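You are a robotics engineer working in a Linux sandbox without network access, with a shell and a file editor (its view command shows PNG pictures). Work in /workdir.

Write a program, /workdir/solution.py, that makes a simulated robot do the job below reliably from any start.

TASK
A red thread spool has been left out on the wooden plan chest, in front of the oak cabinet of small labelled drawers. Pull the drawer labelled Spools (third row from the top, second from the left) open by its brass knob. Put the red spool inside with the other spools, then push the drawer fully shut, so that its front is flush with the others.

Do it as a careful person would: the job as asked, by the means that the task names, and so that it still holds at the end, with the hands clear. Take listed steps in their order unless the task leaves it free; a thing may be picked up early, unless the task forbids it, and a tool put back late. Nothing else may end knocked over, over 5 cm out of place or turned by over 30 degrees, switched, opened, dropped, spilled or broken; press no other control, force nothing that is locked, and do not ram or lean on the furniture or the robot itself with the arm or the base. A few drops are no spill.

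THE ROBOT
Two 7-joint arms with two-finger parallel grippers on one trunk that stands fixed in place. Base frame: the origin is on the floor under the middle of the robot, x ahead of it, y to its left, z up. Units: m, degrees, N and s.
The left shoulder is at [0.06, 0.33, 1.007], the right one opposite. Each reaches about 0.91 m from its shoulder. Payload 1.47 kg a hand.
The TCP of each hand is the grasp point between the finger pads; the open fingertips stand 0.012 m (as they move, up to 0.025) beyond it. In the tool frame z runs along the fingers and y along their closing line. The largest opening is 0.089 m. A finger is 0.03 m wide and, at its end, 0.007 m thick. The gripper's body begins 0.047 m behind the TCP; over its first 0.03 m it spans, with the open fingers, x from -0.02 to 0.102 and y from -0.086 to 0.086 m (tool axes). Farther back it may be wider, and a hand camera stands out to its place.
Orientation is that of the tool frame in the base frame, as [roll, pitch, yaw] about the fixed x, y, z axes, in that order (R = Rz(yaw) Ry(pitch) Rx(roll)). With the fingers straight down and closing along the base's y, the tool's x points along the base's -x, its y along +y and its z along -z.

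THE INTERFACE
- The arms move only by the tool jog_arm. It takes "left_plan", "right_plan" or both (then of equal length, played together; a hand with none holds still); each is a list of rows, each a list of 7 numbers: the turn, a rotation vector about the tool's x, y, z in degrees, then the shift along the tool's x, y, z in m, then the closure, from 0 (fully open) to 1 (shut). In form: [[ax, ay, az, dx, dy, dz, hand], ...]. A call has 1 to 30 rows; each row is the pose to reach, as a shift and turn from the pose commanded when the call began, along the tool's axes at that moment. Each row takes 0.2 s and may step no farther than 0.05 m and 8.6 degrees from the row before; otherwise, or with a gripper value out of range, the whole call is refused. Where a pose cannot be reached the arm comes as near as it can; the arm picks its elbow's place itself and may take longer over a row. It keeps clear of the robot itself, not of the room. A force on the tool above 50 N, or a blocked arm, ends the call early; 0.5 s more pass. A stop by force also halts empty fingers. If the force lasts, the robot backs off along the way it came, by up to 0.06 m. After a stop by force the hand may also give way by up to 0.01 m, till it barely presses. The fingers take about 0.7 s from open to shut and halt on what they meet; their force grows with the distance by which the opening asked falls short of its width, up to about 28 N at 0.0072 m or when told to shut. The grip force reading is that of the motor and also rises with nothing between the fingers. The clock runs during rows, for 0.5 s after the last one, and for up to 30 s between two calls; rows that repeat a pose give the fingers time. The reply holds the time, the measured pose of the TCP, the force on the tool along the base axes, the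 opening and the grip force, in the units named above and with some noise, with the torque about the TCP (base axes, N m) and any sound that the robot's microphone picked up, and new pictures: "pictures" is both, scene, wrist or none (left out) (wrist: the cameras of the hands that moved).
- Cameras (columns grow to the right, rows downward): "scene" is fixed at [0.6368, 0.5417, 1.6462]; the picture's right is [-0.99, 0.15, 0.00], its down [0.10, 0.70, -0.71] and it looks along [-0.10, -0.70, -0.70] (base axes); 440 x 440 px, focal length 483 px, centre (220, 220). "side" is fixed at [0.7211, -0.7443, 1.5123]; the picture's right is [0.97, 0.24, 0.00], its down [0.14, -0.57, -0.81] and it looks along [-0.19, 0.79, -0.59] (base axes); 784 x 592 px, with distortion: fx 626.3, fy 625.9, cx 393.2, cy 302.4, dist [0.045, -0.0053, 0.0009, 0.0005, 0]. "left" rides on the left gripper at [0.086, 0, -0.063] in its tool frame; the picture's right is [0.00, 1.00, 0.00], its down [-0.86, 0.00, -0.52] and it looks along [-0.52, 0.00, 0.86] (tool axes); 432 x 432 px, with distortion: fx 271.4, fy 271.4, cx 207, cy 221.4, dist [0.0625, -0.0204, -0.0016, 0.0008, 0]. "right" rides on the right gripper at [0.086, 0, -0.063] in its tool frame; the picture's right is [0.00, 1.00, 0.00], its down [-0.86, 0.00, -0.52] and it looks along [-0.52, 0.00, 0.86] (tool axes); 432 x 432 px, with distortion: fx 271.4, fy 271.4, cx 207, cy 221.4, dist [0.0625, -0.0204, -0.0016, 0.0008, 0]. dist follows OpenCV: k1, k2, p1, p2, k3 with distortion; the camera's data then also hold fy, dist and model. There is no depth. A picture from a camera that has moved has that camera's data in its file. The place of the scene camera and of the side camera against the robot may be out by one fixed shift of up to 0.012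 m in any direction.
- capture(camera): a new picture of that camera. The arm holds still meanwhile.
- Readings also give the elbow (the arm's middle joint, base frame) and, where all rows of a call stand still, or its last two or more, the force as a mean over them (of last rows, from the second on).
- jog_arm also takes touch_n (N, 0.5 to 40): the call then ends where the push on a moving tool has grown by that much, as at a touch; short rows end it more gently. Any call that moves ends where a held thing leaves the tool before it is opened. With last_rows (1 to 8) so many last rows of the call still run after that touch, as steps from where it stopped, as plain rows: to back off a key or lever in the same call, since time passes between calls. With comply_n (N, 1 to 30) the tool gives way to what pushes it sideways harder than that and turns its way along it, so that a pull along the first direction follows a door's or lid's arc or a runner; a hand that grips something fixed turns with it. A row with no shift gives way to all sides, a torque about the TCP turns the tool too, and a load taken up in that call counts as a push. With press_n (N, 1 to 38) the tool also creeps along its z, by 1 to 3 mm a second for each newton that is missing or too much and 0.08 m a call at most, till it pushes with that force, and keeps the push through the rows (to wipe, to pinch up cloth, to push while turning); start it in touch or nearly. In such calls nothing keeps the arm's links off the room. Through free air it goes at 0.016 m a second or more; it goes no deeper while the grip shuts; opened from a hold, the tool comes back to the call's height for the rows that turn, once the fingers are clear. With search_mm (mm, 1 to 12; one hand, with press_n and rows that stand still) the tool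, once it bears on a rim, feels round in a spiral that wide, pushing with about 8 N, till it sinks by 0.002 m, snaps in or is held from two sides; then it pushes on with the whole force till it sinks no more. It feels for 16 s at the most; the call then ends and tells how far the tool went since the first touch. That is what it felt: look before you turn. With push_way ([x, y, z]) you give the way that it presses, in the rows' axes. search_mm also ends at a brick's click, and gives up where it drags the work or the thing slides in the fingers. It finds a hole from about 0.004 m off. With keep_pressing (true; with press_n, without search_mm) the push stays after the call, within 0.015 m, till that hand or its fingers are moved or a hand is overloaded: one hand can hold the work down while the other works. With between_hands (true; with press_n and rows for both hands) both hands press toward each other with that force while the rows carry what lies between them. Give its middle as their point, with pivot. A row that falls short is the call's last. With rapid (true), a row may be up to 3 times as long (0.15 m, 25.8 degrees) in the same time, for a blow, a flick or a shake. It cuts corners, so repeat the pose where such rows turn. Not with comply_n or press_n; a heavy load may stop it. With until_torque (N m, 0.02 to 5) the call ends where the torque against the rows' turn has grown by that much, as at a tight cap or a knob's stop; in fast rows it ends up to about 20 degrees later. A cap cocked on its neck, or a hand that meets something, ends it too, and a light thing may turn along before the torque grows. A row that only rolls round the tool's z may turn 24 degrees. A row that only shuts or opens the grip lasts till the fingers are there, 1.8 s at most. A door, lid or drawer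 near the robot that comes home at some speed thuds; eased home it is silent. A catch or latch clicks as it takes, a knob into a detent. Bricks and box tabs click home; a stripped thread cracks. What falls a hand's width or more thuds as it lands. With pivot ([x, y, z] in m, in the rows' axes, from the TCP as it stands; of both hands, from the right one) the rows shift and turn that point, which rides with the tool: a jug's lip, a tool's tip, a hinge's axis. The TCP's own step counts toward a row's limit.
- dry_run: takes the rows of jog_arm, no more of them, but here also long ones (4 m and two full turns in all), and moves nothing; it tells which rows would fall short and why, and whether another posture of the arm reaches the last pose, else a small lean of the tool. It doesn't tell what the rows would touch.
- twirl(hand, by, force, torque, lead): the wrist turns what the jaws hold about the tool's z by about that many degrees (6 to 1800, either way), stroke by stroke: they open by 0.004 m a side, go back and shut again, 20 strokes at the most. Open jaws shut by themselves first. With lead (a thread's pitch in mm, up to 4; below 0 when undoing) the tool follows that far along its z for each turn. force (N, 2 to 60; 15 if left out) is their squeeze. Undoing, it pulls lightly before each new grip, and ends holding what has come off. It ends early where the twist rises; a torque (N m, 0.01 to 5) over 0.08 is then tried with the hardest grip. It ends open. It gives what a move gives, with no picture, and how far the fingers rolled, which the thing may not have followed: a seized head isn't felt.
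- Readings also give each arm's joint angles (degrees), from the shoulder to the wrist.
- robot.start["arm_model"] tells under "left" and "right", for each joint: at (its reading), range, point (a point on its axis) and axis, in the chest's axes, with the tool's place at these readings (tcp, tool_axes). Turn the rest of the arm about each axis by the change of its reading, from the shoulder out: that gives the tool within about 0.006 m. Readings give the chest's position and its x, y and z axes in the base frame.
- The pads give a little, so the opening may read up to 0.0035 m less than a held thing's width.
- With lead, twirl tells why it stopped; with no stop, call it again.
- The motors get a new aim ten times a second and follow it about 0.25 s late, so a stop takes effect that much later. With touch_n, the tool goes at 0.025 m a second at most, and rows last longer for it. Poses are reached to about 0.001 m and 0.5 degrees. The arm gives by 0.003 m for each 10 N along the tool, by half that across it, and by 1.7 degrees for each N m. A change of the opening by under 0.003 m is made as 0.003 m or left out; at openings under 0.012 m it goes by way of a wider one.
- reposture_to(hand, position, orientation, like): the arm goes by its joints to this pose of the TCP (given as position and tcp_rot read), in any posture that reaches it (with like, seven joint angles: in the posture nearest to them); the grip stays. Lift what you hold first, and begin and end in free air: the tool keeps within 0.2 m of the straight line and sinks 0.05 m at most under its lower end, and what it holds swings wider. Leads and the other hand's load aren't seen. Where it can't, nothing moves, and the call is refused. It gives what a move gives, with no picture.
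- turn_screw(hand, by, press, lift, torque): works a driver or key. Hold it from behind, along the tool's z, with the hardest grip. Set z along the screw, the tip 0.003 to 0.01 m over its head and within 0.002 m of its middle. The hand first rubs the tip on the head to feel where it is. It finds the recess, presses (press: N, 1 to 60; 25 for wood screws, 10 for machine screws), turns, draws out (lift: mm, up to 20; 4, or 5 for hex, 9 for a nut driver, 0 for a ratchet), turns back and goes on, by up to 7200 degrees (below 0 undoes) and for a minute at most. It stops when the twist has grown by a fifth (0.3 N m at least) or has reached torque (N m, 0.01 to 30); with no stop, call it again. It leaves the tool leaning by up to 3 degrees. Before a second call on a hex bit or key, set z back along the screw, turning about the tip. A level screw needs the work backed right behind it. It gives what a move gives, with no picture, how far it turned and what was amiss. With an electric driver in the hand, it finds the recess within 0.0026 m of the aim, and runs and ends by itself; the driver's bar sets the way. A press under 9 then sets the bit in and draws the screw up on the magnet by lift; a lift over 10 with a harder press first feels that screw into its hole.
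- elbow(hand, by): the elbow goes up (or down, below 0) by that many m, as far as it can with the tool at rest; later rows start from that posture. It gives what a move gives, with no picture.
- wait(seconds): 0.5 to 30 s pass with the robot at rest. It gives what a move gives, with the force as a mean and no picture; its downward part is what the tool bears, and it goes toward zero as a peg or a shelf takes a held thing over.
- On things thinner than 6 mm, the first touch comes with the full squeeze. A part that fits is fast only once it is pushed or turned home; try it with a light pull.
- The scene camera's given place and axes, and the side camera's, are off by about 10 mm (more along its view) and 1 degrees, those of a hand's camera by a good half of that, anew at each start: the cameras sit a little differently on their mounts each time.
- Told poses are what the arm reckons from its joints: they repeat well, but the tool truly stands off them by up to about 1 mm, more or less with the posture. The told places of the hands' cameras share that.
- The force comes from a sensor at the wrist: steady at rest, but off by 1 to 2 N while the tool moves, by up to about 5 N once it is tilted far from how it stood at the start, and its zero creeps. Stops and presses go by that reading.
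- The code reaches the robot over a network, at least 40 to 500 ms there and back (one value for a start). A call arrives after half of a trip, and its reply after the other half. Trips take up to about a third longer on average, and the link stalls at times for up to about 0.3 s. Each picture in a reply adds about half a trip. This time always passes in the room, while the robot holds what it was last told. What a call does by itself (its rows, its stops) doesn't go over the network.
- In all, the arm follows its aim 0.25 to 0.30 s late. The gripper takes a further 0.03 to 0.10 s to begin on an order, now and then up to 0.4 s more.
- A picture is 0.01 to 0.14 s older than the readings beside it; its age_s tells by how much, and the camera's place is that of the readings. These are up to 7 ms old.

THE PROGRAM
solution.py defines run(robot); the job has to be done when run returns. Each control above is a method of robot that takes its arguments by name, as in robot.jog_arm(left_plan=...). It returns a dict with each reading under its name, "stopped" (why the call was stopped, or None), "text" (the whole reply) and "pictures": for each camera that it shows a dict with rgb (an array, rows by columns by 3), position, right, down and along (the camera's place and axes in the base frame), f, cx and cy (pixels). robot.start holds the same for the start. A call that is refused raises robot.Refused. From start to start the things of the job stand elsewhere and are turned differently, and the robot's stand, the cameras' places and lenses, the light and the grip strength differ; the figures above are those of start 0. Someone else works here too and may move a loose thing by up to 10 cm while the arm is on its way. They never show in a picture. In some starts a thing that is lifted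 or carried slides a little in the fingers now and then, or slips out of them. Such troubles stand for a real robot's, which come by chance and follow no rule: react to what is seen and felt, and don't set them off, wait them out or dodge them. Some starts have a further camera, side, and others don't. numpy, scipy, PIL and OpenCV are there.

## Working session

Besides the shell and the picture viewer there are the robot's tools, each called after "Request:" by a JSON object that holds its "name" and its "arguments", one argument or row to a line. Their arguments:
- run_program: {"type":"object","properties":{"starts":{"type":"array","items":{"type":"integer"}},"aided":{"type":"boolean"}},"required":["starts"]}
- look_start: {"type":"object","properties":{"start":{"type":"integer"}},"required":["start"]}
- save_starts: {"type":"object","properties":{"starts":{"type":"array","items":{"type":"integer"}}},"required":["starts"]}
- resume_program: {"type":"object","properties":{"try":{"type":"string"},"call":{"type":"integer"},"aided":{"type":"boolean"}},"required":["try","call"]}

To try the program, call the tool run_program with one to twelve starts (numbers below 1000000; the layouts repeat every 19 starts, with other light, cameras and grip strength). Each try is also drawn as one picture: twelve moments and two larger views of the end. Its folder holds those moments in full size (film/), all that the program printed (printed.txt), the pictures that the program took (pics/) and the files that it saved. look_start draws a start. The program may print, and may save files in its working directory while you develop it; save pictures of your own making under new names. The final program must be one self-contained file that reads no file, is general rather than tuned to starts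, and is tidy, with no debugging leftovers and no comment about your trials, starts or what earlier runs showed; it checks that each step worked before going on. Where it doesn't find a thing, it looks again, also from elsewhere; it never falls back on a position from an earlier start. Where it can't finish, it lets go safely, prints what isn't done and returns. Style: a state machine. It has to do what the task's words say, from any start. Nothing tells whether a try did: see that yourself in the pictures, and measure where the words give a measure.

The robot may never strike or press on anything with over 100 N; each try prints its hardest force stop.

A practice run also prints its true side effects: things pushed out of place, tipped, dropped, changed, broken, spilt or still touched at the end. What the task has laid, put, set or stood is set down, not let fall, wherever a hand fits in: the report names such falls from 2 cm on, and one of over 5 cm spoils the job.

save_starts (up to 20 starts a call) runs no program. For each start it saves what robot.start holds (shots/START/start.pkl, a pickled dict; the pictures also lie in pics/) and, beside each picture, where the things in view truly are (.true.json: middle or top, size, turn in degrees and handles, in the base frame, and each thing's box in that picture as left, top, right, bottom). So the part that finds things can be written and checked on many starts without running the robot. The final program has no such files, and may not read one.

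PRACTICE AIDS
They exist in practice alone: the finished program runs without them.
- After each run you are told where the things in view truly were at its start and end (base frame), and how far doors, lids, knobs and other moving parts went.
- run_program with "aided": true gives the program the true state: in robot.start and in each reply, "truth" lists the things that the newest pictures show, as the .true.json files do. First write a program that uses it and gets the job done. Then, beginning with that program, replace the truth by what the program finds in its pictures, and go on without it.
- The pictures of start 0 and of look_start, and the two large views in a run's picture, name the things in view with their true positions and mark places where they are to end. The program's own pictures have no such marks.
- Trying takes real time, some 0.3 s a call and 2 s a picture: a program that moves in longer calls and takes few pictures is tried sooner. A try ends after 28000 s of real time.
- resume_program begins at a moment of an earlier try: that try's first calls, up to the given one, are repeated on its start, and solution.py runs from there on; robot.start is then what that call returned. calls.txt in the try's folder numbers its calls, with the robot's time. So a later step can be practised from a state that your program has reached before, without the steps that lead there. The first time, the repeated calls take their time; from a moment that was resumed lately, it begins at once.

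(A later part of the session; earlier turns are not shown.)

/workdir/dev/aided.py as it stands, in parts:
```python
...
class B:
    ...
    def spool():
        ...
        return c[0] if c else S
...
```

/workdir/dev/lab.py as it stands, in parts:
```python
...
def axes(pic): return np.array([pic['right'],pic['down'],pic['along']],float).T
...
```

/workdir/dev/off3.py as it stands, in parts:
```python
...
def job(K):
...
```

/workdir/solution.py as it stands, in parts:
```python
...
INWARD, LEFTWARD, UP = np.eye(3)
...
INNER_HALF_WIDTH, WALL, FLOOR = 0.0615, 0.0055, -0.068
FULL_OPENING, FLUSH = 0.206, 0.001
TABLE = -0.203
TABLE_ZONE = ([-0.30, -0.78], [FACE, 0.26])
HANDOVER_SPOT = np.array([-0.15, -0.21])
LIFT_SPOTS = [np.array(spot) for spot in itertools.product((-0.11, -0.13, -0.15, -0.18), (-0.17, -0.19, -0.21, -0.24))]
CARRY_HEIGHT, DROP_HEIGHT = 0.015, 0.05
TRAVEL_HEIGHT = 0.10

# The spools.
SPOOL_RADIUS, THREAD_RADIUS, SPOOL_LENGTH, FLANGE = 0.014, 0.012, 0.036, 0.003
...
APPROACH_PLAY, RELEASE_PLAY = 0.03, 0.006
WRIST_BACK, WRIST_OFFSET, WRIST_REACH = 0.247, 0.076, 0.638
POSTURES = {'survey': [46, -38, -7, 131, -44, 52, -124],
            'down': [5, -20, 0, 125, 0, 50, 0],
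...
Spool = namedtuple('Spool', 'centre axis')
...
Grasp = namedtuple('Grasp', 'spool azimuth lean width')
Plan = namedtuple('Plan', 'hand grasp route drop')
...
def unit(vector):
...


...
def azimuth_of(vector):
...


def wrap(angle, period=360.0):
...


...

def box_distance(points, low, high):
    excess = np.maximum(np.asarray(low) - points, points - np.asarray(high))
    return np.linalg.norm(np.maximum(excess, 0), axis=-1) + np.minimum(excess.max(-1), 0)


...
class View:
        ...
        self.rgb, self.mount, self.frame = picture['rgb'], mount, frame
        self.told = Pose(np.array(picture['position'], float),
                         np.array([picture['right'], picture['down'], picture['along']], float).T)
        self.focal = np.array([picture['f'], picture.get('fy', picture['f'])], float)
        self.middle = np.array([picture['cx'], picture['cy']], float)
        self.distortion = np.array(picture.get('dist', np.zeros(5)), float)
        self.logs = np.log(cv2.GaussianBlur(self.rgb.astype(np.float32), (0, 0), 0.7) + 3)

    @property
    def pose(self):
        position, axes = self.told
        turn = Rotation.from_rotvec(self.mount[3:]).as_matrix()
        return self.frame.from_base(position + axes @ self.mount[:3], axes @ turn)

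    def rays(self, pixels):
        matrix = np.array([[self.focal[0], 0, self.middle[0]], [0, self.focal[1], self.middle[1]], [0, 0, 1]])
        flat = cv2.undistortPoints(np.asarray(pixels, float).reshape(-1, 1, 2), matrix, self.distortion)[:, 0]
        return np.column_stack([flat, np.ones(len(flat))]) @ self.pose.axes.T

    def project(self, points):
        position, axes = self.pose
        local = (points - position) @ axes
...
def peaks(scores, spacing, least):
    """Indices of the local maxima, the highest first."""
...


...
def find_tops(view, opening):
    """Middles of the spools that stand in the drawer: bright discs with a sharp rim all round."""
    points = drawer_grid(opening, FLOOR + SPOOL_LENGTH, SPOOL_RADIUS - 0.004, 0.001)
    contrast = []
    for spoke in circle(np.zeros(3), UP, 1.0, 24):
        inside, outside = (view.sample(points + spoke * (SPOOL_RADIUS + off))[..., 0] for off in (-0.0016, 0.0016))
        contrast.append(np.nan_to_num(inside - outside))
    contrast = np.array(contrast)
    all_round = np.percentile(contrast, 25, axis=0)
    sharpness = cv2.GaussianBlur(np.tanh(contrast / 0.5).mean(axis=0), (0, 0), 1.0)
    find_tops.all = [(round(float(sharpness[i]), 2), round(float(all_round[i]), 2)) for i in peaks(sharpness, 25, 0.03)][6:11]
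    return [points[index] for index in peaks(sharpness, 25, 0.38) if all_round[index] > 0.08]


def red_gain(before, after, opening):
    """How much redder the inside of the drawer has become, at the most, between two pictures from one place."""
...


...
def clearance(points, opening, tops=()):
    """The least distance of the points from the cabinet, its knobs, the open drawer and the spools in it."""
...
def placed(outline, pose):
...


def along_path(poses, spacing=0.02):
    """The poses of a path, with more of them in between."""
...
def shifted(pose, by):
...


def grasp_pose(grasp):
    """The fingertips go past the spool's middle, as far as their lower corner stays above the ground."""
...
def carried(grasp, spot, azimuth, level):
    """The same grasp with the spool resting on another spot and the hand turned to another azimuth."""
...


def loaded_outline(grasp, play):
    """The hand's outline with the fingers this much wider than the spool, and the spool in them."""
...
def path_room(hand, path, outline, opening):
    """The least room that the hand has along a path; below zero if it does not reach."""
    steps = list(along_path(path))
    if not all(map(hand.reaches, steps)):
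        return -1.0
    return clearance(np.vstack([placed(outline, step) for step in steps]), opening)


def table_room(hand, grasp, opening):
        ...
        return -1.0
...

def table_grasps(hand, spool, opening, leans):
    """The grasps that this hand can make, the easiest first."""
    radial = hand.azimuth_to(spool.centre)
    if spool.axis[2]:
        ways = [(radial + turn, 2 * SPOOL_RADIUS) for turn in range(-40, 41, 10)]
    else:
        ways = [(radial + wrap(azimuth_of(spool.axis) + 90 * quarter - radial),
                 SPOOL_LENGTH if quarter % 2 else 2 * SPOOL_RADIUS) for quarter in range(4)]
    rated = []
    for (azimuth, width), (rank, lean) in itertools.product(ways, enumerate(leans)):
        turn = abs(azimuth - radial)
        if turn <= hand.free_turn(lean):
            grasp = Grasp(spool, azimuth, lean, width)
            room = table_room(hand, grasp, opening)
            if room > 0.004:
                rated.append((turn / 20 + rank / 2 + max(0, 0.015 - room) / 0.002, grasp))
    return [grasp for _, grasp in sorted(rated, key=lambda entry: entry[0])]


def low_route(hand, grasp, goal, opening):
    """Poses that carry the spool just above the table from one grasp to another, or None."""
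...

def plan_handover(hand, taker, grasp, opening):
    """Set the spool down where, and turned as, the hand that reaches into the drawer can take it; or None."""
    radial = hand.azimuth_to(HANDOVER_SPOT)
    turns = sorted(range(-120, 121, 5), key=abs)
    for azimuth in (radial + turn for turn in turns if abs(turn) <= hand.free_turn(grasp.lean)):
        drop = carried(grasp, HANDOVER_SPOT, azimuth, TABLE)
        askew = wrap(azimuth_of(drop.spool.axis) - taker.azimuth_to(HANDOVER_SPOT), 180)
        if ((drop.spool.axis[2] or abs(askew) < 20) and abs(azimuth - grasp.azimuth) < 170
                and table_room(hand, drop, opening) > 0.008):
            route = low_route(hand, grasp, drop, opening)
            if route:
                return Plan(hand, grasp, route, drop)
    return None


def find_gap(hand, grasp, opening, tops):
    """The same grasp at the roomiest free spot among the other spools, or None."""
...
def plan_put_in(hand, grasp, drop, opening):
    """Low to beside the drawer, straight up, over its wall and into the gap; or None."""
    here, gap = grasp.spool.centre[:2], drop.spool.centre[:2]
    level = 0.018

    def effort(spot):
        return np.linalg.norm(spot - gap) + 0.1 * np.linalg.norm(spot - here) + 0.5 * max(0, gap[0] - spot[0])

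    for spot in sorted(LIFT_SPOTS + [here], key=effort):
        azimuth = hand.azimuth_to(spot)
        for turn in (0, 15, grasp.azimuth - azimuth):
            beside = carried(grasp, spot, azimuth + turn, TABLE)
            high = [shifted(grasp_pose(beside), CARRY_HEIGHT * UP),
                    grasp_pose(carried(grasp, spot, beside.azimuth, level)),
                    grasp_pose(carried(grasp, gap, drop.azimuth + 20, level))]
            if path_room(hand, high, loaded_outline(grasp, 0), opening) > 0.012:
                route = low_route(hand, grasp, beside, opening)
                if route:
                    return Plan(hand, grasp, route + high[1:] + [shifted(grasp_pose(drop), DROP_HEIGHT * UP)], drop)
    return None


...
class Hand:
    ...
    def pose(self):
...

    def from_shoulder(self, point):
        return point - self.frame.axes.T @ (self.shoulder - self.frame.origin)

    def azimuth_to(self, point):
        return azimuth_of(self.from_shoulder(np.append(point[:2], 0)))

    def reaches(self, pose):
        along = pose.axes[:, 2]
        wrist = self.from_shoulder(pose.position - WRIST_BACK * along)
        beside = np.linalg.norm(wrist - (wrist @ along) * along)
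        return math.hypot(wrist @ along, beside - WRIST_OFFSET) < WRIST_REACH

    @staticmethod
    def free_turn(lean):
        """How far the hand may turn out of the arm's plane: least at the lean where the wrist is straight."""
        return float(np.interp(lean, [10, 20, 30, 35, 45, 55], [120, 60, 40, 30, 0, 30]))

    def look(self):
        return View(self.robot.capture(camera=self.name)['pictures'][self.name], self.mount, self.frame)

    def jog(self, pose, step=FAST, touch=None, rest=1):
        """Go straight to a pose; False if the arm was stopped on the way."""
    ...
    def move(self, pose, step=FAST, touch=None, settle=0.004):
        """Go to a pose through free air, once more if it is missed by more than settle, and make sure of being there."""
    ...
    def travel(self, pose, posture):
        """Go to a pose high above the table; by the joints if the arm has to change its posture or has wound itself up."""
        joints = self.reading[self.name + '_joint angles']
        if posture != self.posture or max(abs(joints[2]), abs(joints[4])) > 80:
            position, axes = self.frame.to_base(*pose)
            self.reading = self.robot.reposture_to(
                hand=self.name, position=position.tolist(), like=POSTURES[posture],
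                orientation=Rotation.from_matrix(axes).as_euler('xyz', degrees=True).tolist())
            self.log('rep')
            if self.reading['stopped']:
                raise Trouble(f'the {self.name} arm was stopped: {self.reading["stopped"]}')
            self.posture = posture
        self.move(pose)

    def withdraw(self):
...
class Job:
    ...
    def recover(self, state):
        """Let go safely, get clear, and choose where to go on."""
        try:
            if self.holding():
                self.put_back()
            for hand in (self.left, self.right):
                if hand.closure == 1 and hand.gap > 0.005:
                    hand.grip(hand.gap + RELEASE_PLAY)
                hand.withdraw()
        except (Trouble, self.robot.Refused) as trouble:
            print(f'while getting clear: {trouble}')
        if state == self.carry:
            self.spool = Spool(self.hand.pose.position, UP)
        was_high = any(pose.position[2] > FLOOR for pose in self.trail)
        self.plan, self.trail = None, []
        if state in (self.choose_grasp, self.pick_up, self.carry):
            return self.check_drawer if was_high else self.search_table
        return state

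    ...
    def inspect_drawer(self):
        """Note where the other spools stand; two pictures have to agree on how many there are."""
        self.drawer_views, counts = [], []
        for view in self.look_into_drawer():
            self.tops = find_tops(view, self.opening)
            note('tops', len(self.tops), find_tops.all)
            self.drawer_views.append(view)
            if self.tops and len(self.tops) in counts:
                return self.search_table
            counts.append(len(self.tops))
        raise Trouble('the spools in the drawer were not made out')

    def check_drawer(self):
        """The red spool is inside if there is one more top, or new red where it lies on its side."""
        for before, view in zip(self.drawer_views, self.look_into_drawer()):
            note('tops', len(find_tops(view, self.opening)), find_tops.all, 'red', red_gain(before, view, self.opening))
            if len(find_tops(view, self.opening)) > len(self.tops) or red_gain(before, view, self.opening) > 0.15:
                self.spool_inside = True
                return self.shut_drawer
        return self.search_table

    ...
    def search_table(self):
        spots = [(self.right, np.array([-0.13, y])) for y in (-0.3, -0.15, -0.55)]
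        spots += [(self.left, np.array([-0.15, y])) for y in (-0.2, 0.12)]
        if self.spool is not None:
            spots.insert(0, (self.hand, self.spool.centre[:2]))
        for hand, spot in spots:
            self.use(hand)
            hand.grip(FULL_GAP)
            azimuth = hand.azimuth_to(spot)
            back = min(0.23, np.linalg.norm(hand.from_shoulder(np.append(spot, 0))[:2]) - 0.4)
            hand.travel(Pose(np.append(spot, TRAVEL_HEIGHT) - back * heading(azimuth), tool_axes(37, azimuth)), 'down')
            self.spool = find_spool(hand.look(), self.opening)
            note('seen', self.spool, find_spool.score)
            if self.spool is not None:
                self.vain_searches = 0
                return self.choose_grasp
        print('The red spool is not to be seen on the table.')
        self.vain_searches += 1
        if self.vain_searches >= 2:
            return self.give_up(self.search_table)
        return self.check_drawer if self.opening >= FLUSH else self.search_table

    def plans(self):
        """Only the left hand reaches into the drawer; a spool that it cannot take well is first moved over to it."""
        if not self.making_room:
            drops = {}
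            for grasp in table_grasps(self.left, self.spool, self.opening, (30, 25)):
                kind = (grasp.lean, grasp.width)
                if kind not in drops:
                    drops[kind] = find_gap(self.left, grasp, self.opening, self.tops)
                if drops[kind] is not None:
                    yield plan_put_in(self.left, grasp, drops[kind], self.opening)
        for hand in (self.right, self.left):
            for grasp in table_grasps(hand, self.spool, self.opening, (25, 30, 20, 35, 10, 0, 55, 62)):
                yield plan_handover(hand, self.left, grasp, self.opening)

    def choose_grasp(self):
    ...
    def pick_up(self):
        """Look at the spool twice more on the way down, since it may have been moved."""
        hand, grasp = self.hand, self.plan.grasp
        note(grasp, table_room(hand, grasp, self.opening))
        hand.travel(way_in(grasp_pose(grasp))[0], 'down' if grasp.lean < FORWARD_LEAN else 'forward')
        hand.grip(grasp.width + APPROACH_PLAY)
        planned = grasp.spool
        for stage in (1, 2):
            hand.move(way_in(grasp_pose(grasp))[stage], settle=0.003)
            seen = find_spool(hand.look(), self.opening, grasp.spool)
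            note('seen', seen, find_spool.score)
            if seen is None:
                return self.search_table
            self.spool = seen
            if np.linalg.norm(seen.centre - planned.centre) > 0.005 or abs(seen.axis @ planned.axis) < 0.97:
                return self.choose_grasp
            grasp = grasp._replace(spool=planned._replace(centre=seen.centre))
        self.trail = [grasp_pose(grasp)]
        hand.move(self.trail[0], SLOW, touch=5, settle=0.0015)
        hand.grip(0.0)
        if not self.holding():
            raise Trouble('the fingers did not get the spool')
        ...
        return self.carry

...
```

```bash
cd /workdir; awk '$1+0>55 && $1+0<185 || /^#/' runs/008_start2/log.txt | sed -n '12,90p' | sed -E 's/ \[-?1[0-9]{2}\.[0-9], / [/; s/F\[[^]]*\]//' | cut -c1-150
```

```text
# search_table
56.3 jog right [-0.3539 -0.3534  0.1002] [-36.9, 13.7]  g0.0889 q[ -4 -37  18 151  22  29 -16] ez1.27  
# seen Spool(centre=array([-0.1498, -0.3215, -0.185 ]), axis=array([0., 0., 1.])) 0.959689199924469
# choose_grasp
# gap Grasp(spool=Spool(centre=array([-0.1115, -0.0345, -0.05  ]), axis=array([0., 0., 1.])), azimuth=-85, lean=30, width=0.028) 0.0034553967673682812
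59.6 jog right [-0.4237 -0.5036  0.1734] [-25.1, 0.2]  g0.0889 q[-18 -46   4 139  10  63 -17] ez1.25  
# pick_up
# Grasp(spool=Spool(centre=array([-0.1498, -0.3215, -0.185 ]), axis=array([0., 0., 1.])), azimuth=-40.56032954825892, lean=30, width=0.028) 0.07603842
63.4 jog left [-0.277  -0.2125  0.0991] [-29.9, -40.8]  g0.0884 q[ 18  13  25 102  -9  37   6] ez1.28  
64.8 grip left [-0.2769 -0.2123  0.0989] [-29.9, -40.7]  g0.0583 q[ 18  13  25 102  -9  37   6] ez1.28  
67.0 jog left [-0.2387 -0.2448 -0.08  ] [-29.9, -40.8]  g0.0583 q[ 26  35  15 100 -22  18  15] ez1.22  
# seen Spool(centre=array([-0.1502, -0.322 , -0.185 ]), axis=array([0., 0., 1.])) 0.8677858114242554
69.1 jog left [-0.1732 -0.3024 -0.1263] [-30.2, -41.0]  g0.0583 q[ 31  56  14  71 -22  25  12] ez1.13  
# seen Spool(centre=array([-0.0816, -0.3443, -0.185 ]), axis=array([0., 0., 1.])) 0.87199866771698
# choose_grasp
71.5 jog left [-0.1907 -0.2871 -0.0883] [-30.3, -40.9]  g0.0583 q[ 30  47  15  80 -21  25  13] ez1.17  
72.9 jog left [-0.2565 -0.2316 -0.0401] [-30.0, -41.2]  g0.0583 q[ 25  27  17 105 -20  20  14] ez1.24  
74.8 jog left [-0.2946 -0.1976  0.1004] [-30.1, -40.8]  g0.0583 q[ 17   8  25 108  -6  35   4] ez1.29  
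78.4 jog left [-0.4264  0.2585  0.1726] [-25.2, 0.2]  g0.0583 q[ -5 -46  -4 139   1  62  -9] ez1.25  
# pick_up
# Grasp(spool=Spool(centre=array([-0.0816, -0.3443, -0.185 ]), axis=array([0., 0., 1.])), azimuth=-10.854284302346784, lean=25, width=0.028) 0.0168704
80.8 jog right [-0.2355 -0.3144  0.0999] [-25.0, -11.6]  g0.0889 q[-26  -4  44 116 -13  46  36] ez1.30  
82.5 grip right [-0.2356 -0.3145  0.1001] [-25.1, -11.6]  g0.0581 q[-26  -4  44 116 -13  46  36] ez1.30  
84.5 jog right [-0.1891 -0.3243 -0.0752] [-24.9, -10.9]  g0.0581 q[-20  22  36 117 -50  30  63] ez1.26  
# seen Spool(centre=array([-0.0818, -0.3449, -0.185 ]), axis=array([0., 0., 1.])) 0.9307233691215515
86.6 jog right [-0.1063 -0.3403 -0.1252] [-24.9, -11.1]  g0.0581 q[-14  40  29  98 -54  31  60] ez1.20  
# seen Spool(centre=array([-0.0818, -0.3449, -0.185 ]), axis=array([0., 0., 1.])) 0.9413845539093018
89.9 jog right [-0.0874 -0.3432 -0.1653] [-24.9, -11.1]  g0.0581 q[-12  48  27  92 -58  30  62] ez1.17  
91.5 grip right [-0.0875 -0.3431 -0.1653] [-24.9, -11.1]  g0.0279 q[-12  48  27  92 -58  30  62] ez1.17  
# carry
92.8 jog right [-0.0876 -0.3432 -0.15  ] [-24.9, -11.1]  g0.0279 q[-13  46  28  93 -56  31  60] ez1.18  
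94.9 jog right [-0.1558 -0.3437 -0.1514] [-24.9, -11.1]  g0.0279 q[-14  35  26 110 -60  24  69] ez1.22  
98.0 jog right [-0.155  -0.2116 -0.151 ] [-25.1, 21.7]  g0.0279 q[-13  45  37 102 -59  24  40] ez1.19  
102.2 jog right [-0.1556 -0.2126 -0.1652] [-25.1, 21.7]  g0.0279 q[-12  46  35 102 -61  22  41] ez1.18 stopped in row 18 (right hand): the force on th
# above 0.00031043598200947153
103.7 grip right [-0.1557 -0.2126 -0.1652] [-25.1, 21.7]  g0.0337 q[-12  46  35 102 -61  22  41] ez1.18  
105.3 grip right [-0.1557 -0.2126 -0.1652] [-25.1, 21.7]  g0.0576 q[-12  46  35 102 -61  22  41] ez1.18  
106.9 jog right [-0.1737 -0.2193 -0.1247] [-25.2, 21.7]  g0.0576 q[-17  39  40 108 -56  23  39] ez1.21  
108.3 jog right [-0.2511 -0.2503 -0.0747] [-25.2, 21.5]  g0.0576 q[-34  20  53 128 -44  18  32] ez1.27  
110.4 jog right [-0.2965 -0.2685  0.1003] [-25.0, 21.6]  g0.0576 q[-94  26 123 125 -33  47  24] ez1.28  
113.5 rep right [-0.4237 -0.5025  0.1738] [-25.2, 0.0]  g0.0576 q[-18 -46   4 139  10  63 -17] ez1.25  
114.6 jog right [-0.4232 -0.5026  0.1739] [-24.7, -0.2]  g0.0576 q[-18 -46   4 138  10  64 -17] ez1.25  
# search_table
116.2 grip left [-0.4259  0.2579  0.1723] [-25.2, 0.1]  g0.0889 q[ -5 -46  -4 139   1  62  -9] ez1.25  
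119.2 jog left [-0.3406 -0.0822  0.1   ] [-37.1, -34.0]  g0.0889 q[ 17 -16  18 136  12  23  -9] ez1.30  
# seen Spool(centre=array([-0.1488, -0.2092, -0.185 ]), axis=array([0., 0., 1.])) 0.9591313600540161
# choose_grasp
# gap Grasp(spool=Spool(centre=array([-0.1115, -0.0345, -0.05  ]), axis=array([0., 0., 1.])), azimuth=-85, lean=30, width=0.028) 0.0034553967673682812
# pick_up
# Grasp(spool=Spool(centre=array([-0.1488, -0.2092, -0.185 ]), axis=array([0., 0., 1.])), azimuth=-23.91814561588918, lean=30, width=0.028) 0.02551958
121.9 jog left [-0.3021 -0.1402  0.1   ] [-30.1, -24.5]  g0.0889 q[  9   0  30 116 -13  36  23] ez1.30  
123.3 grip left [-0.3022 -0.1401  0.1002] [-30.1, -24.5]  g0.0581 q[  9   0  30 116 -13  36  23] ez1.30  
125.4 jog left [-0.2574 -0.1623 -0.0807] [-29.9, -24.3]  g0.0581 q[ 19  25  17 114 -43  16  47] ez1.25  
# seen Spool(centre=array([-0.1502, -0.2092, -0.185 ]), axis=array([0., 0., 1.])) 0.9066839814186096
127.2 jog left [-0.1778 -0.1958 -0.1276] [-29.7, -23.8]  g0.0581 q[ 21  44  15  92 -42  20  42] ez1.18  
# seen Spool(centre=array([-0.1488, -0.2091, -0.185 ]), axis=array([0., 0., 1.])) 0.8888692259788513
130.6 jog left [-0.1561 -0.2062 -0.166 ] [-30.1, -24.2]  g0.0581 q[ 22  52  15  84 -45  19  43] ez1.15  
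132.2 grip left [-0.1561 -0.2062 -0.1657] [-30.2, -24.3]  g0.0273 q[ 22  52  15  84 -45  19  43] ez1.15  
# carry
133.5 jog left [-0.1563 -0.206  -0.152 ] [-30.1, -24.2]  g0.0273 q[ 21  51  16  84 -44  21  42] ez1.15  
135.5 jog left [-0.1177 -0.1677 -0.1506] [-30.0, -15.1]  g0.0273 q[ 21  52  12  79 -42  24  46] ez1.15  
137.4 jog left [-0.1176 -0.1676 -0.0876] [-29.9, -15.1]  g0.0 q[ 20  46  16  80 -38  30  42] ez1.17 stopped in row 6 (left hand): the held thing left 
# the left hand was stopped: stopped in row 6 (left hand): the held thing left the tool; the commanded pose is now the measured one
139.0 jog left [-0.1394 -0.1615 -0.0488] [-29.9, -15.1]  g0.0 q[ 18  39  17  86 -36  31  42] ez1.20  
140.6 jog left [-0.224  -0.1402 -0.0009] [-29.9, -15.0]  g0.0 q[ 16  20  20 108 -34  29  44] ez1.27  
142.2 jog left [-0.2727 -0.1281  0.1003] [-29.9, -15.0]  g0.0 q[ 13   4  24 110 -20  40  35] ez1.30  
# check_drawer
144.1 grip left [-0.2726 -0.1282  0.1002] [-29.9, -15.0]  g0.0889 q[ 13   4  24 110 -20  40  35] ez1.30  
146.0 jog left [-0.1693  0.0004  0.0851] [-35.1, -20.3]  g0.0889 q[  1   8  19 112  -4  25   1] ez1.29  
# tops 8 [(0.67, 0.4), (0.62, 0.41), (0.19, 0.04), (0.19, -0.02), (0.18, -0.04)] red 0.02404871
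147.3 jog left [-0.1597 -0.0305  0.085 ] [-34.6, -25.2]  g0.0889 q[  2  12  20 107  -4  27  -2] ez1.28  
# tops 8 [(0.71, 0.49), (0.56, 0.32), (0.27, 0.08), (0.21, -0.01), (0.2, -0.03)] red 0.025022537
# search_table
150.0 jog left [-0.4354 -0.0178  0.0977] [-37.3, -34.7]  g0.0889 q[ 14 -44  20 155  27  32 -20] ez1.25  
# seen Spool(centre=array([-0.1012, -0.1458, -0.185 ]), axis=array([0., 0., 1.])) 0.9023852944374084
# choose_grasp
# gap Grasp(spool=Spool(centre=array([-0.1115, -0.0345, -0.05  ]), axis=array([0., 0., 1.])), azimuth=-85, lean=30, width=0.028) 0.0034553967673682812
# pick_up
# Grasp(spool=Spool(centre=array([-0.1012, -0.1458, -0.185 ]), axis=array([0., 0., 1.])), azimuth=12.121100807042748, lean=30, width=0.028) 0.01314600
```

```bash
cd /workdir; python3 - <<'E'
s=open('solution.py').read()
def rep(a,b,n=1):
    global s
    assert s.count(a)==n,(a,s.count(a))
    s=s.replace(a,b)
rep("FULL_OPENING, FLUSH = 0.206, 0.001","FULL_OPENING, FLUSH = 0.207, 0.001")
rep("""HANDOVER_SPOT = np.array([-0.15, -0.21])
LIFT_SPOTS = [np.array(spot) for spot in itertools.product((-0.11, -0.13, -0.15, -0.18), (-0.17, -0.19, -0.21, -0.24))]
CARRY_HEIGHT, DROP_HEIGHT = 0.015, 0.05
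TRAVEL_HEIGHT = 0.10
""","""HANDOVER_SPOT = np.array([-0.15, -0.225])
LIFT_SPOTS = [np.array(spot) for spot in itertools.product((-0.12, -0.15, -0.18), (-0.19, -0.21, -0.23, -0.25))]
BESIDE_DRAWER = np.array([-0.12, -0.15])
CARRY_HEIGHT, DROP_HEIGHT = 0.015, 0.05
TRAVEL_HEIGHT = 0.10
""")
rep("WRIST_BACK, WRIST_OFFSET, WRIST_REACH = 0.247, 0.076, 0.638\n","WRIST_BACK, WRIST_OFFSET, WRIST_REACH, WRIST_RADIUS = 0.247, 0.076, 0.638, 0.075\n")
rep("peaks(sharpness, 25, 0.38) if","peaks(sharpness, 25, 0.42) if")
rep('''    """The least room that the hand has along a path; below zero if it does not reach."""
    steps = list(along_path(path))
    if not all(map(hand.reaches, steps)):
        return -1.0
    return clearance(np.vstack([placed(outline, step) for step in steps]), opening)
''','''    """The least room that hand and wrist have along a path; below zero if the arm does not reach."""
    steps = list(along_path(path))
    if not all(map(hand.reaches, steps)):
        return -1.0
    return min(clearance(np.vstack([placed(outline, step) for step in steps]), opening),
               clearance(np.vstack([hand.wrist_points(step) for step in steps]), opening) - WRIST_RADIUS)
''')
rep('''    @staticmethod
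    def free_turn(lean):''','''    def wrist_points(self, pose):
        """Points on the axes of wrist and forearm, with the elbow upright and with it swung outward."""
        along = pose.axes[:, 2]
        flange = pose.position - WRIST_BACK * along
        back = -unit(self.from_shoulder(flange))
        offset = WRIST_OFFSET * unit(back - (back @ along) * along)
        wrists = flange + Rotation.from_rotvec(np.outer([0, 25 * self.side], along), degrees=True).apply(offset)
        return np.vstack([wrists + length * (back + 0.4 * UP) for length in (0, 0.05, 0.1)])

    @staticmethod
    def free_turn(lean):''')
rep('''        ways = [(radial + wrap(azimuth_of(spool.axis) + 90 * quarter - radial),
                 SPOOL_LENGTH if quarter % 2 else 2 * SPOOL_RADIUS) for quarter in range(4)]
    rated = []
    for (azimuth, width), (rank, lean) in itertools.product(ways, enumerate(leans)):
        turn = abs(azimuth - radial)
        if turn <= hand.free_turn(lean):
            grasp = Grasp(spool, azimuth, lean, width)
            room = table_room(hand, grasp, opening)
            if room > 0.004:
                rated.append((turn / 20 + rank / 2 + max(0, 0.015 - room) / 0.002, grasp))
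''','''        ways = [(radial + wrap(azimuth_of(spool.axis) + 90 * quarter + askew - radial),
                 SPOOL_LENGTH if quarter % 2 else 2 * SPOOL_RADIUS, askew)
                for quarter in range(4) for askew in (0, -12, 12, -24, 24)]
    rated = []
    for (azimuth, width, askew), (rank, lean) in itertools.product(ways, enumerate(leans)):
        turn = abs(azimuth - radial)
        if turn <= hand.free_turn(lean):
            axis = Rotation.from_euler('z', askew, degrees=True).apply(spool.axis)      # the fingers square it up
            grasp = Grasp(spool._replace(axis=axis), azimuth, lean, width)
            room = table_room(hand, grasp, opening)
            if room > 0.004:
                rated.append((turn / 20 + rank / 2 + abs(askew) / 8 + max(0, 0.015 - room) / 0.002, grasp))
''')
rep("ways = [(radial + turn, 2 * SPOOL_RADIUS) for turn in range(-40, 41, 10)]","ways = [(radial + turn, 2 * SPOOL_RADIUS, 0) for turn in range(-40, 41, 10)]")
rep('''def plan_handover(hand, taker, grasp, opening):
    """Set the spool down where, and turned as, the hand that reaches into the drawer can take it; or None."""''',
'''def plan_handover(hand, taker, grasp, opening, most_askew):
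    """Set the spool down where, and turned as, the hand that reaches into the drawer can take it; or None."""''')
rep("abs(askew) < 20) and","abs(askew) < most_askew) and")
rep('''    """Low to beside the drawer, straight up, over its wall and into the gap; or None."""
    here, gap = grasp.spool.centre[:2], drop.spool.centre[:2]
    level = 0.018

    def effort(spot):
        return np.linalg.norm(spot - gap) + 0.1 * np.linalg.norm(spot - here) + 0.5 * max(0, gap[0] - spot[0])

    for spot in sorted(LIFT_SPOTS + [here], key=effort):
        azimuth = hand.azimuth_to(spot)
        for turn in (0, 15, grasp.azimuth - azimuth):
            beside = carried(grasp, spot, azimuth + turn, TABLE)
            high = [shifted(grasp_pose(beside), CARRY_HEIGHT * UP),
                    grasp_pose(carried(grasp, spot, beside.azimuth, level)),
                    grasp_pose(carried(grasp, gap, drop.azimuth + 20, level))]
            if path_room(hand, high, loaded_outline(grasp, 0), opening) > 0.012:
                route = low_route(hand, grasp, beside, opening)
''','''    """Low to near the drawer, up beside it, over its wall and into the gap; or None."""
    here = grasp.spool.centre[:2]
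    over = [grasp_pose(carried(grasp, BESIDE_DRAWER, hand.azimuth_to(BESIDE_DRAWER) - 5, CARRY_HEIGHT)),
            grasp_pose(carried(grasp, drop.spool.centre, drop.azimuth + 20, CARRY_HEIGHT))]

    def effort(spot):
        return np.linalg.norm(spot - BESIDE_DRAWER) + 0.6 * np.linalg.norm(spot - here)

    for spot in sorted(LIFT_SPOTS + [here], key=effort):
        for azimuth in (hand.azimuth_to(spot), grasp.azimuth):
            lift = carried(grasp, spot, azimuth, TABLE)
            high = [shifted(grasp_pose(lift), CARRY_HEIGHT * UP)] + over
            if path_room(hand, high, loaded_outline(grasp, 0), opening) > 0.01:
                route = low_route(hand, grasp, lift, opening)
''')
rep("return Plan(hand, grasp, route + high[1:] + [shifted(grasp_pose(drop), DROP_HEIGHT * UP)], drop)","return Plan(hand, grasp, route + over + [shifted(grasp_pose(drop), DROP_HEIGHT * UP)], drop)")
rep('''        joints = self.reading[self.name + '_joint angles']
        if posture != self.posture or max(abs(joints[2]), abs(joints[4])) > 80:
            position''','''        if posture == self.posture and not self.wound_up:
            self.move(pose)
        if posture != self.posture or self.wound_up:
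            position''')
rep('''            self.posture = posture
        self.move(pose)
''','''            self.posture = posture
            self.move(pose)
''')
rep('''    def from_shoulder(self, point):''','''    @property
    def wound_up(self):
        joints = self.reading[self.name + '_joint angles']
        return max(abs(joints[2]), abs(joints[4])) > 80

    def from_shoulder(self, point):''')
rep('''        """Let go safely, get clear, and choose where to go on."""
        try:''','''        """Let go safely, get clear, and choose where to go on."""
        if state == self.carry:
            self.spool = Spool(self.hand.pose.position, UP)
        try:''')
rep('''        if state == self.carry:
            self.spool = Spool(self.hand.pose.position, UP)
        was_high''','''        was_high''')
rep("np.linalg.norm(hand.from_shoulder(np.append(spot, 0))[:2]) - 0.4)","np.linalg.norm(hand.from_shoulder(np.append(spot, 0))[:2]) - 0.46)")
rep('''                kind = (grasp.lean, grasp.width)
                if kind not in drops:
                    drops[kind] = find_gap(self.left, grasp, self.opening, self.tops)
                if drops[kind] is not None:
                    yield plan_put_in(self.left, grasp, drops[kind], self.opening)
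        for hand in (self.right, self.left):
            for grasp in table_grasps(hand, self.spool, self.opening, (25, 30, 20, 35, 10, 0, 55, 62)):
                yield plan_handover(hand, self.left, grasp, self.opening)
''','''                if grasp.width < SPOOL_LENGTH:
                    if grasp.lean not in drops:
                        drops[grasp.lean] = find_gap(self.left, grasp, self.opening, self.tops)
                    if drops[grasp.lean] is not None:
                        yield plan_put_in(self.left, grasp, drops[grasp.lean], self.opening)
        grasps = [(hand, grasp) for hand in (self.right, self.left)
                  for grasp in table_grasps(hand, self.spool, self.opening, (25, 30, 20, 35, 10, 0, 55, 62))]
        for most_askew, (hand, grasp) in itertools.product((15, 90), grasps):
            plan = plan_handover(hand, self.left, grasp, self.opening, most_askew)
            if plan is not None and not alike(plan.drop.spool, self.spool, 0.01):
                yield plan
''')
rep('''def box_distance(points, low, high):''','''def alike(first, second, tolerance):
    """Whether two spools are in the same place and turned the same way."""
    return np.linalg.norm(first.centre - second.centre) < tolerance and abs(first.axis @ second.axis) > 0.97


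def box_distance(points, low, high):''')
rep('''        planned = grasp.spool
        for stage''','''        planned = self.spool
        for stage''')
rep('''            if np.linalg.norm(seen.centre - planned.centre) > 0.005 or abs(seen.axis @ planned.axis) < 0.97:
                return self.choose_grasp
            grasp = grasp._replace(spool=planned._replace(centre=seen.centre))''','''            if not alike(seen, planned, 0.005):
                return self.choose_grasp
            grasp = grasp._replace(spool=grasp.spool._replace(centre=seen.centre))''')
rep('''            if len(find_tops(view, self.opening)) > len(self.tops) or red_gain(before, view, self.opening) > 0.15:
                self.spool_inside = True
                return self.shut_drawer
''','''            tops = find_tops(view, self.opening)
            if len(tops) > len(self.tops) or red_gain(before, view, self.opening) > 0.15:
                self.spool_inside = True
                return self.shut_drawer
            if len(tops) == len(self.tops):
                self.tops = tops
''')
open('solution.py','w').write(s)
E
cat > dev/off5.py <<'E'
from off3 import *
import off3
def full(j):
    t=time.time(); p=next(filter(None,j.plans()),None)
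    if p is None: return 'NONE'
    d=f"{p.hand.name[0]}{'IN' if p.drop.spool.centre[2]>FLOOR else 'ho'} l{p.grasp.lean} t{p.grasp.azimuth-p.hand.azimuth_to(p.grasp.spool.centre):.0f} w{p.grasp.width*1000:.0f}"
    if 'IN' in d: d+=f" via{p.route[-4].position[:2]}"
    return d+f" {time.time()-t:.1f}s"
if __name__=='__main__':
  for K in [(0.854,0.123),(0.854,0.173),(0.804,0.073),(0.804,0.173)]:
    j=job(K); print(K)
    for xy in [(-0.15,-0.225),(-0.143,-0.218),(-0.085,-0.323),(-0.166,-0.323),(-0.04,-0.31),(-0.02,-0.40),(-0.03,-0.24),(-0.26,-0.35),(-0.12,-0.15),(-0.12,-0.10),(-0.12,-0.05),(-0.12,0.14)]:
        j.spool=Spool(np.array([*xy,TABLE+0.018]),UP); print('  ',xy,full(j))
E
cd /workdir; python3 dev/off5.py
```

```text
(0.854, 0.123)
   gap (30, 0.028, True) 0., 0., 1.])), azimuth=-80, lean=30, width=0.028) 0.003454278793392494
   (-0.15, -0.225) lIN l30 t0 w28 via[-0.157 -0.206] 0.8s
   (-0.143, -0.218) lIN l30 t10 w28 via[-0.157 -0.187] 0.2s
   (-0.085, -0.323) rho l35 t0 w28 0.6s
   (-0.166, -0.323) rho l25 t0 w28 0.7s
   (-0.04, -0.31) rho l55 t0 w28 0.5s
   (-0.02, -0.4) rho l62 t0 w28 0.4s
   (-0.03, -0.24) rho l55 t-10 w28 0.4s
   (-0.26, -0.35) lIN l30 t0 w28 via[-0.157 -0.206] 0.2s
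   (-0.12, -0.15) lIN l30 t40 w28 via[-0.128 -0.152] 0.2s
   (-0.12, -0.1) rho l55 t0 w28 0.9s
   (-0.12, -0.05) NONE
   gap (25, 0.028, True) ., 0., 1.])), azimuth=-75, lean=25, width=0.028) 0.0014452247148919355
   (-0.12, 0.14) NONE
(0.854, 0.173)
   gap (30, 0.028, True) 0., 0., 1.])), azimuth=-80, lean=30, width=0.028) 0.003454278793392494
   (-0.15, -0.225) lIN l30 t0 w28 via[-0.157 -0.206] 0.9s
   (-0.143, -0.218) lIN l30 t0 w28 via[-0.15  -0.214] 0.2s
   (-0.085, -0.323) rho l35 t0 w28 0.6s
   (-0.166, -0.323) lIN l30 t0 w28 via[-0.157 -0.206] 0.2s
   (-0.04, -0.31) rho l55 t0 w28 0.5s
   (-0.02, -0.4) rho l62 t-10 w28 0.4s
   (-0.03, -0.24) rho l55 t-10 w28 0.4s
   (-0.26, -0.35) lIN l30 t0 w28 via[-0.157 -0.206] 0.2s
   (-0.12, -0.15) lIN l30 t40 w28 via[-0.128 -0.152] 0.2s
   (-0.12, -0.1) rho l55 t0 w28 0.9s
   (-0.12, -0.05) NONE
   gap (25, 0.028, True) ., 0., 1.])), azimuth=-80, lean=25, width=0.028) 0.0030793103641116324
   (-0.12, 0.14) NONE
(0.804, 0.073)
   gap (30, 0.028, True) 0., 0., 1.])), azimuth=-85, lean=30, width=0.028) 0.003545811353684052
   (-0.15, -0.225) lIN l30 t10 w28 via[-0.157 -0.206] 1.1s
   (-0.143, -0.218) lIN l30 t20 w28 via[-0.157 -0.188] 0.2s
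   (-0.085, -0.323) rho l35 t0 w28 0.6s
   (-0.166, -0.323) rho l25 t0 w28 0.7s
   (-0.04, -0.31) rho l55 t0 w28 0.5s
   (-0.02, -0.4) rho l62 t0 w28 0.5s
   (-0.03, -0.24) rho l55 t0 w28 0.5s
   (-0.26, -0.35) lIN l30 t0 w28 via[-0.186 -0.225] 0.2s
   (-0.12, -0.15) rho l25 t0 w28 1.0s
   (-0.12, -0.1) rho l55 t0 w28 1.1s
   (-0.12, -0.05) NONE
   gap (25, 0.028, True) ., 0., 1.])), azimuth=-80, lean=25, width=0.028) 0.0037123291631302948
   (-0.12, 0.14) NONE
(0.804, 0.173)
   gap (30, 0.028, True) 0., 0., 1.])), azimuth=-85, lean=30, width=0.028) 0.003545811353684052
   (-0.15, -0.225) lIN l30 t0 w28 via[-0.157 -0.206] 1.1s
   (-0.143, -0.218) lIN l30 t0 w28 via[-0.15  -0.214] 0.2s
   (-0.085, -0.323) lIN l30 t0 w28 via[-0.157 -0.206] 0.1s
   (-0.166, -0.323) lIN l30 t0 w28 via[-0.157 -0.206] 0.2s
   (-0.04, -0.31) rho l55 t0 w28 0.6s
   (-0.02, -0.4) rho l62 t-10 w28 0.5s
   (-0.03, -0.24) rho l55 t-10 w28 0.6s
   (-0.26, -0.35) lIN l30 t0 w28 via[-0.157 -0.206] 0.2s
   (-0.12, -0.15) lIN l30 t40 w28 via[-0.128 -0.152] 0.1s
   (-0.12, -0.1) rho l55 t0 w28 1.0s
   (-0.12, -0.05) NONE
   gap (25, 0.028, True) ., 0., 1.])), azimuth=-80, lean=25, width=0.028) 0.0037123291631302948
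   (-0.12, 0.14) NONE
```

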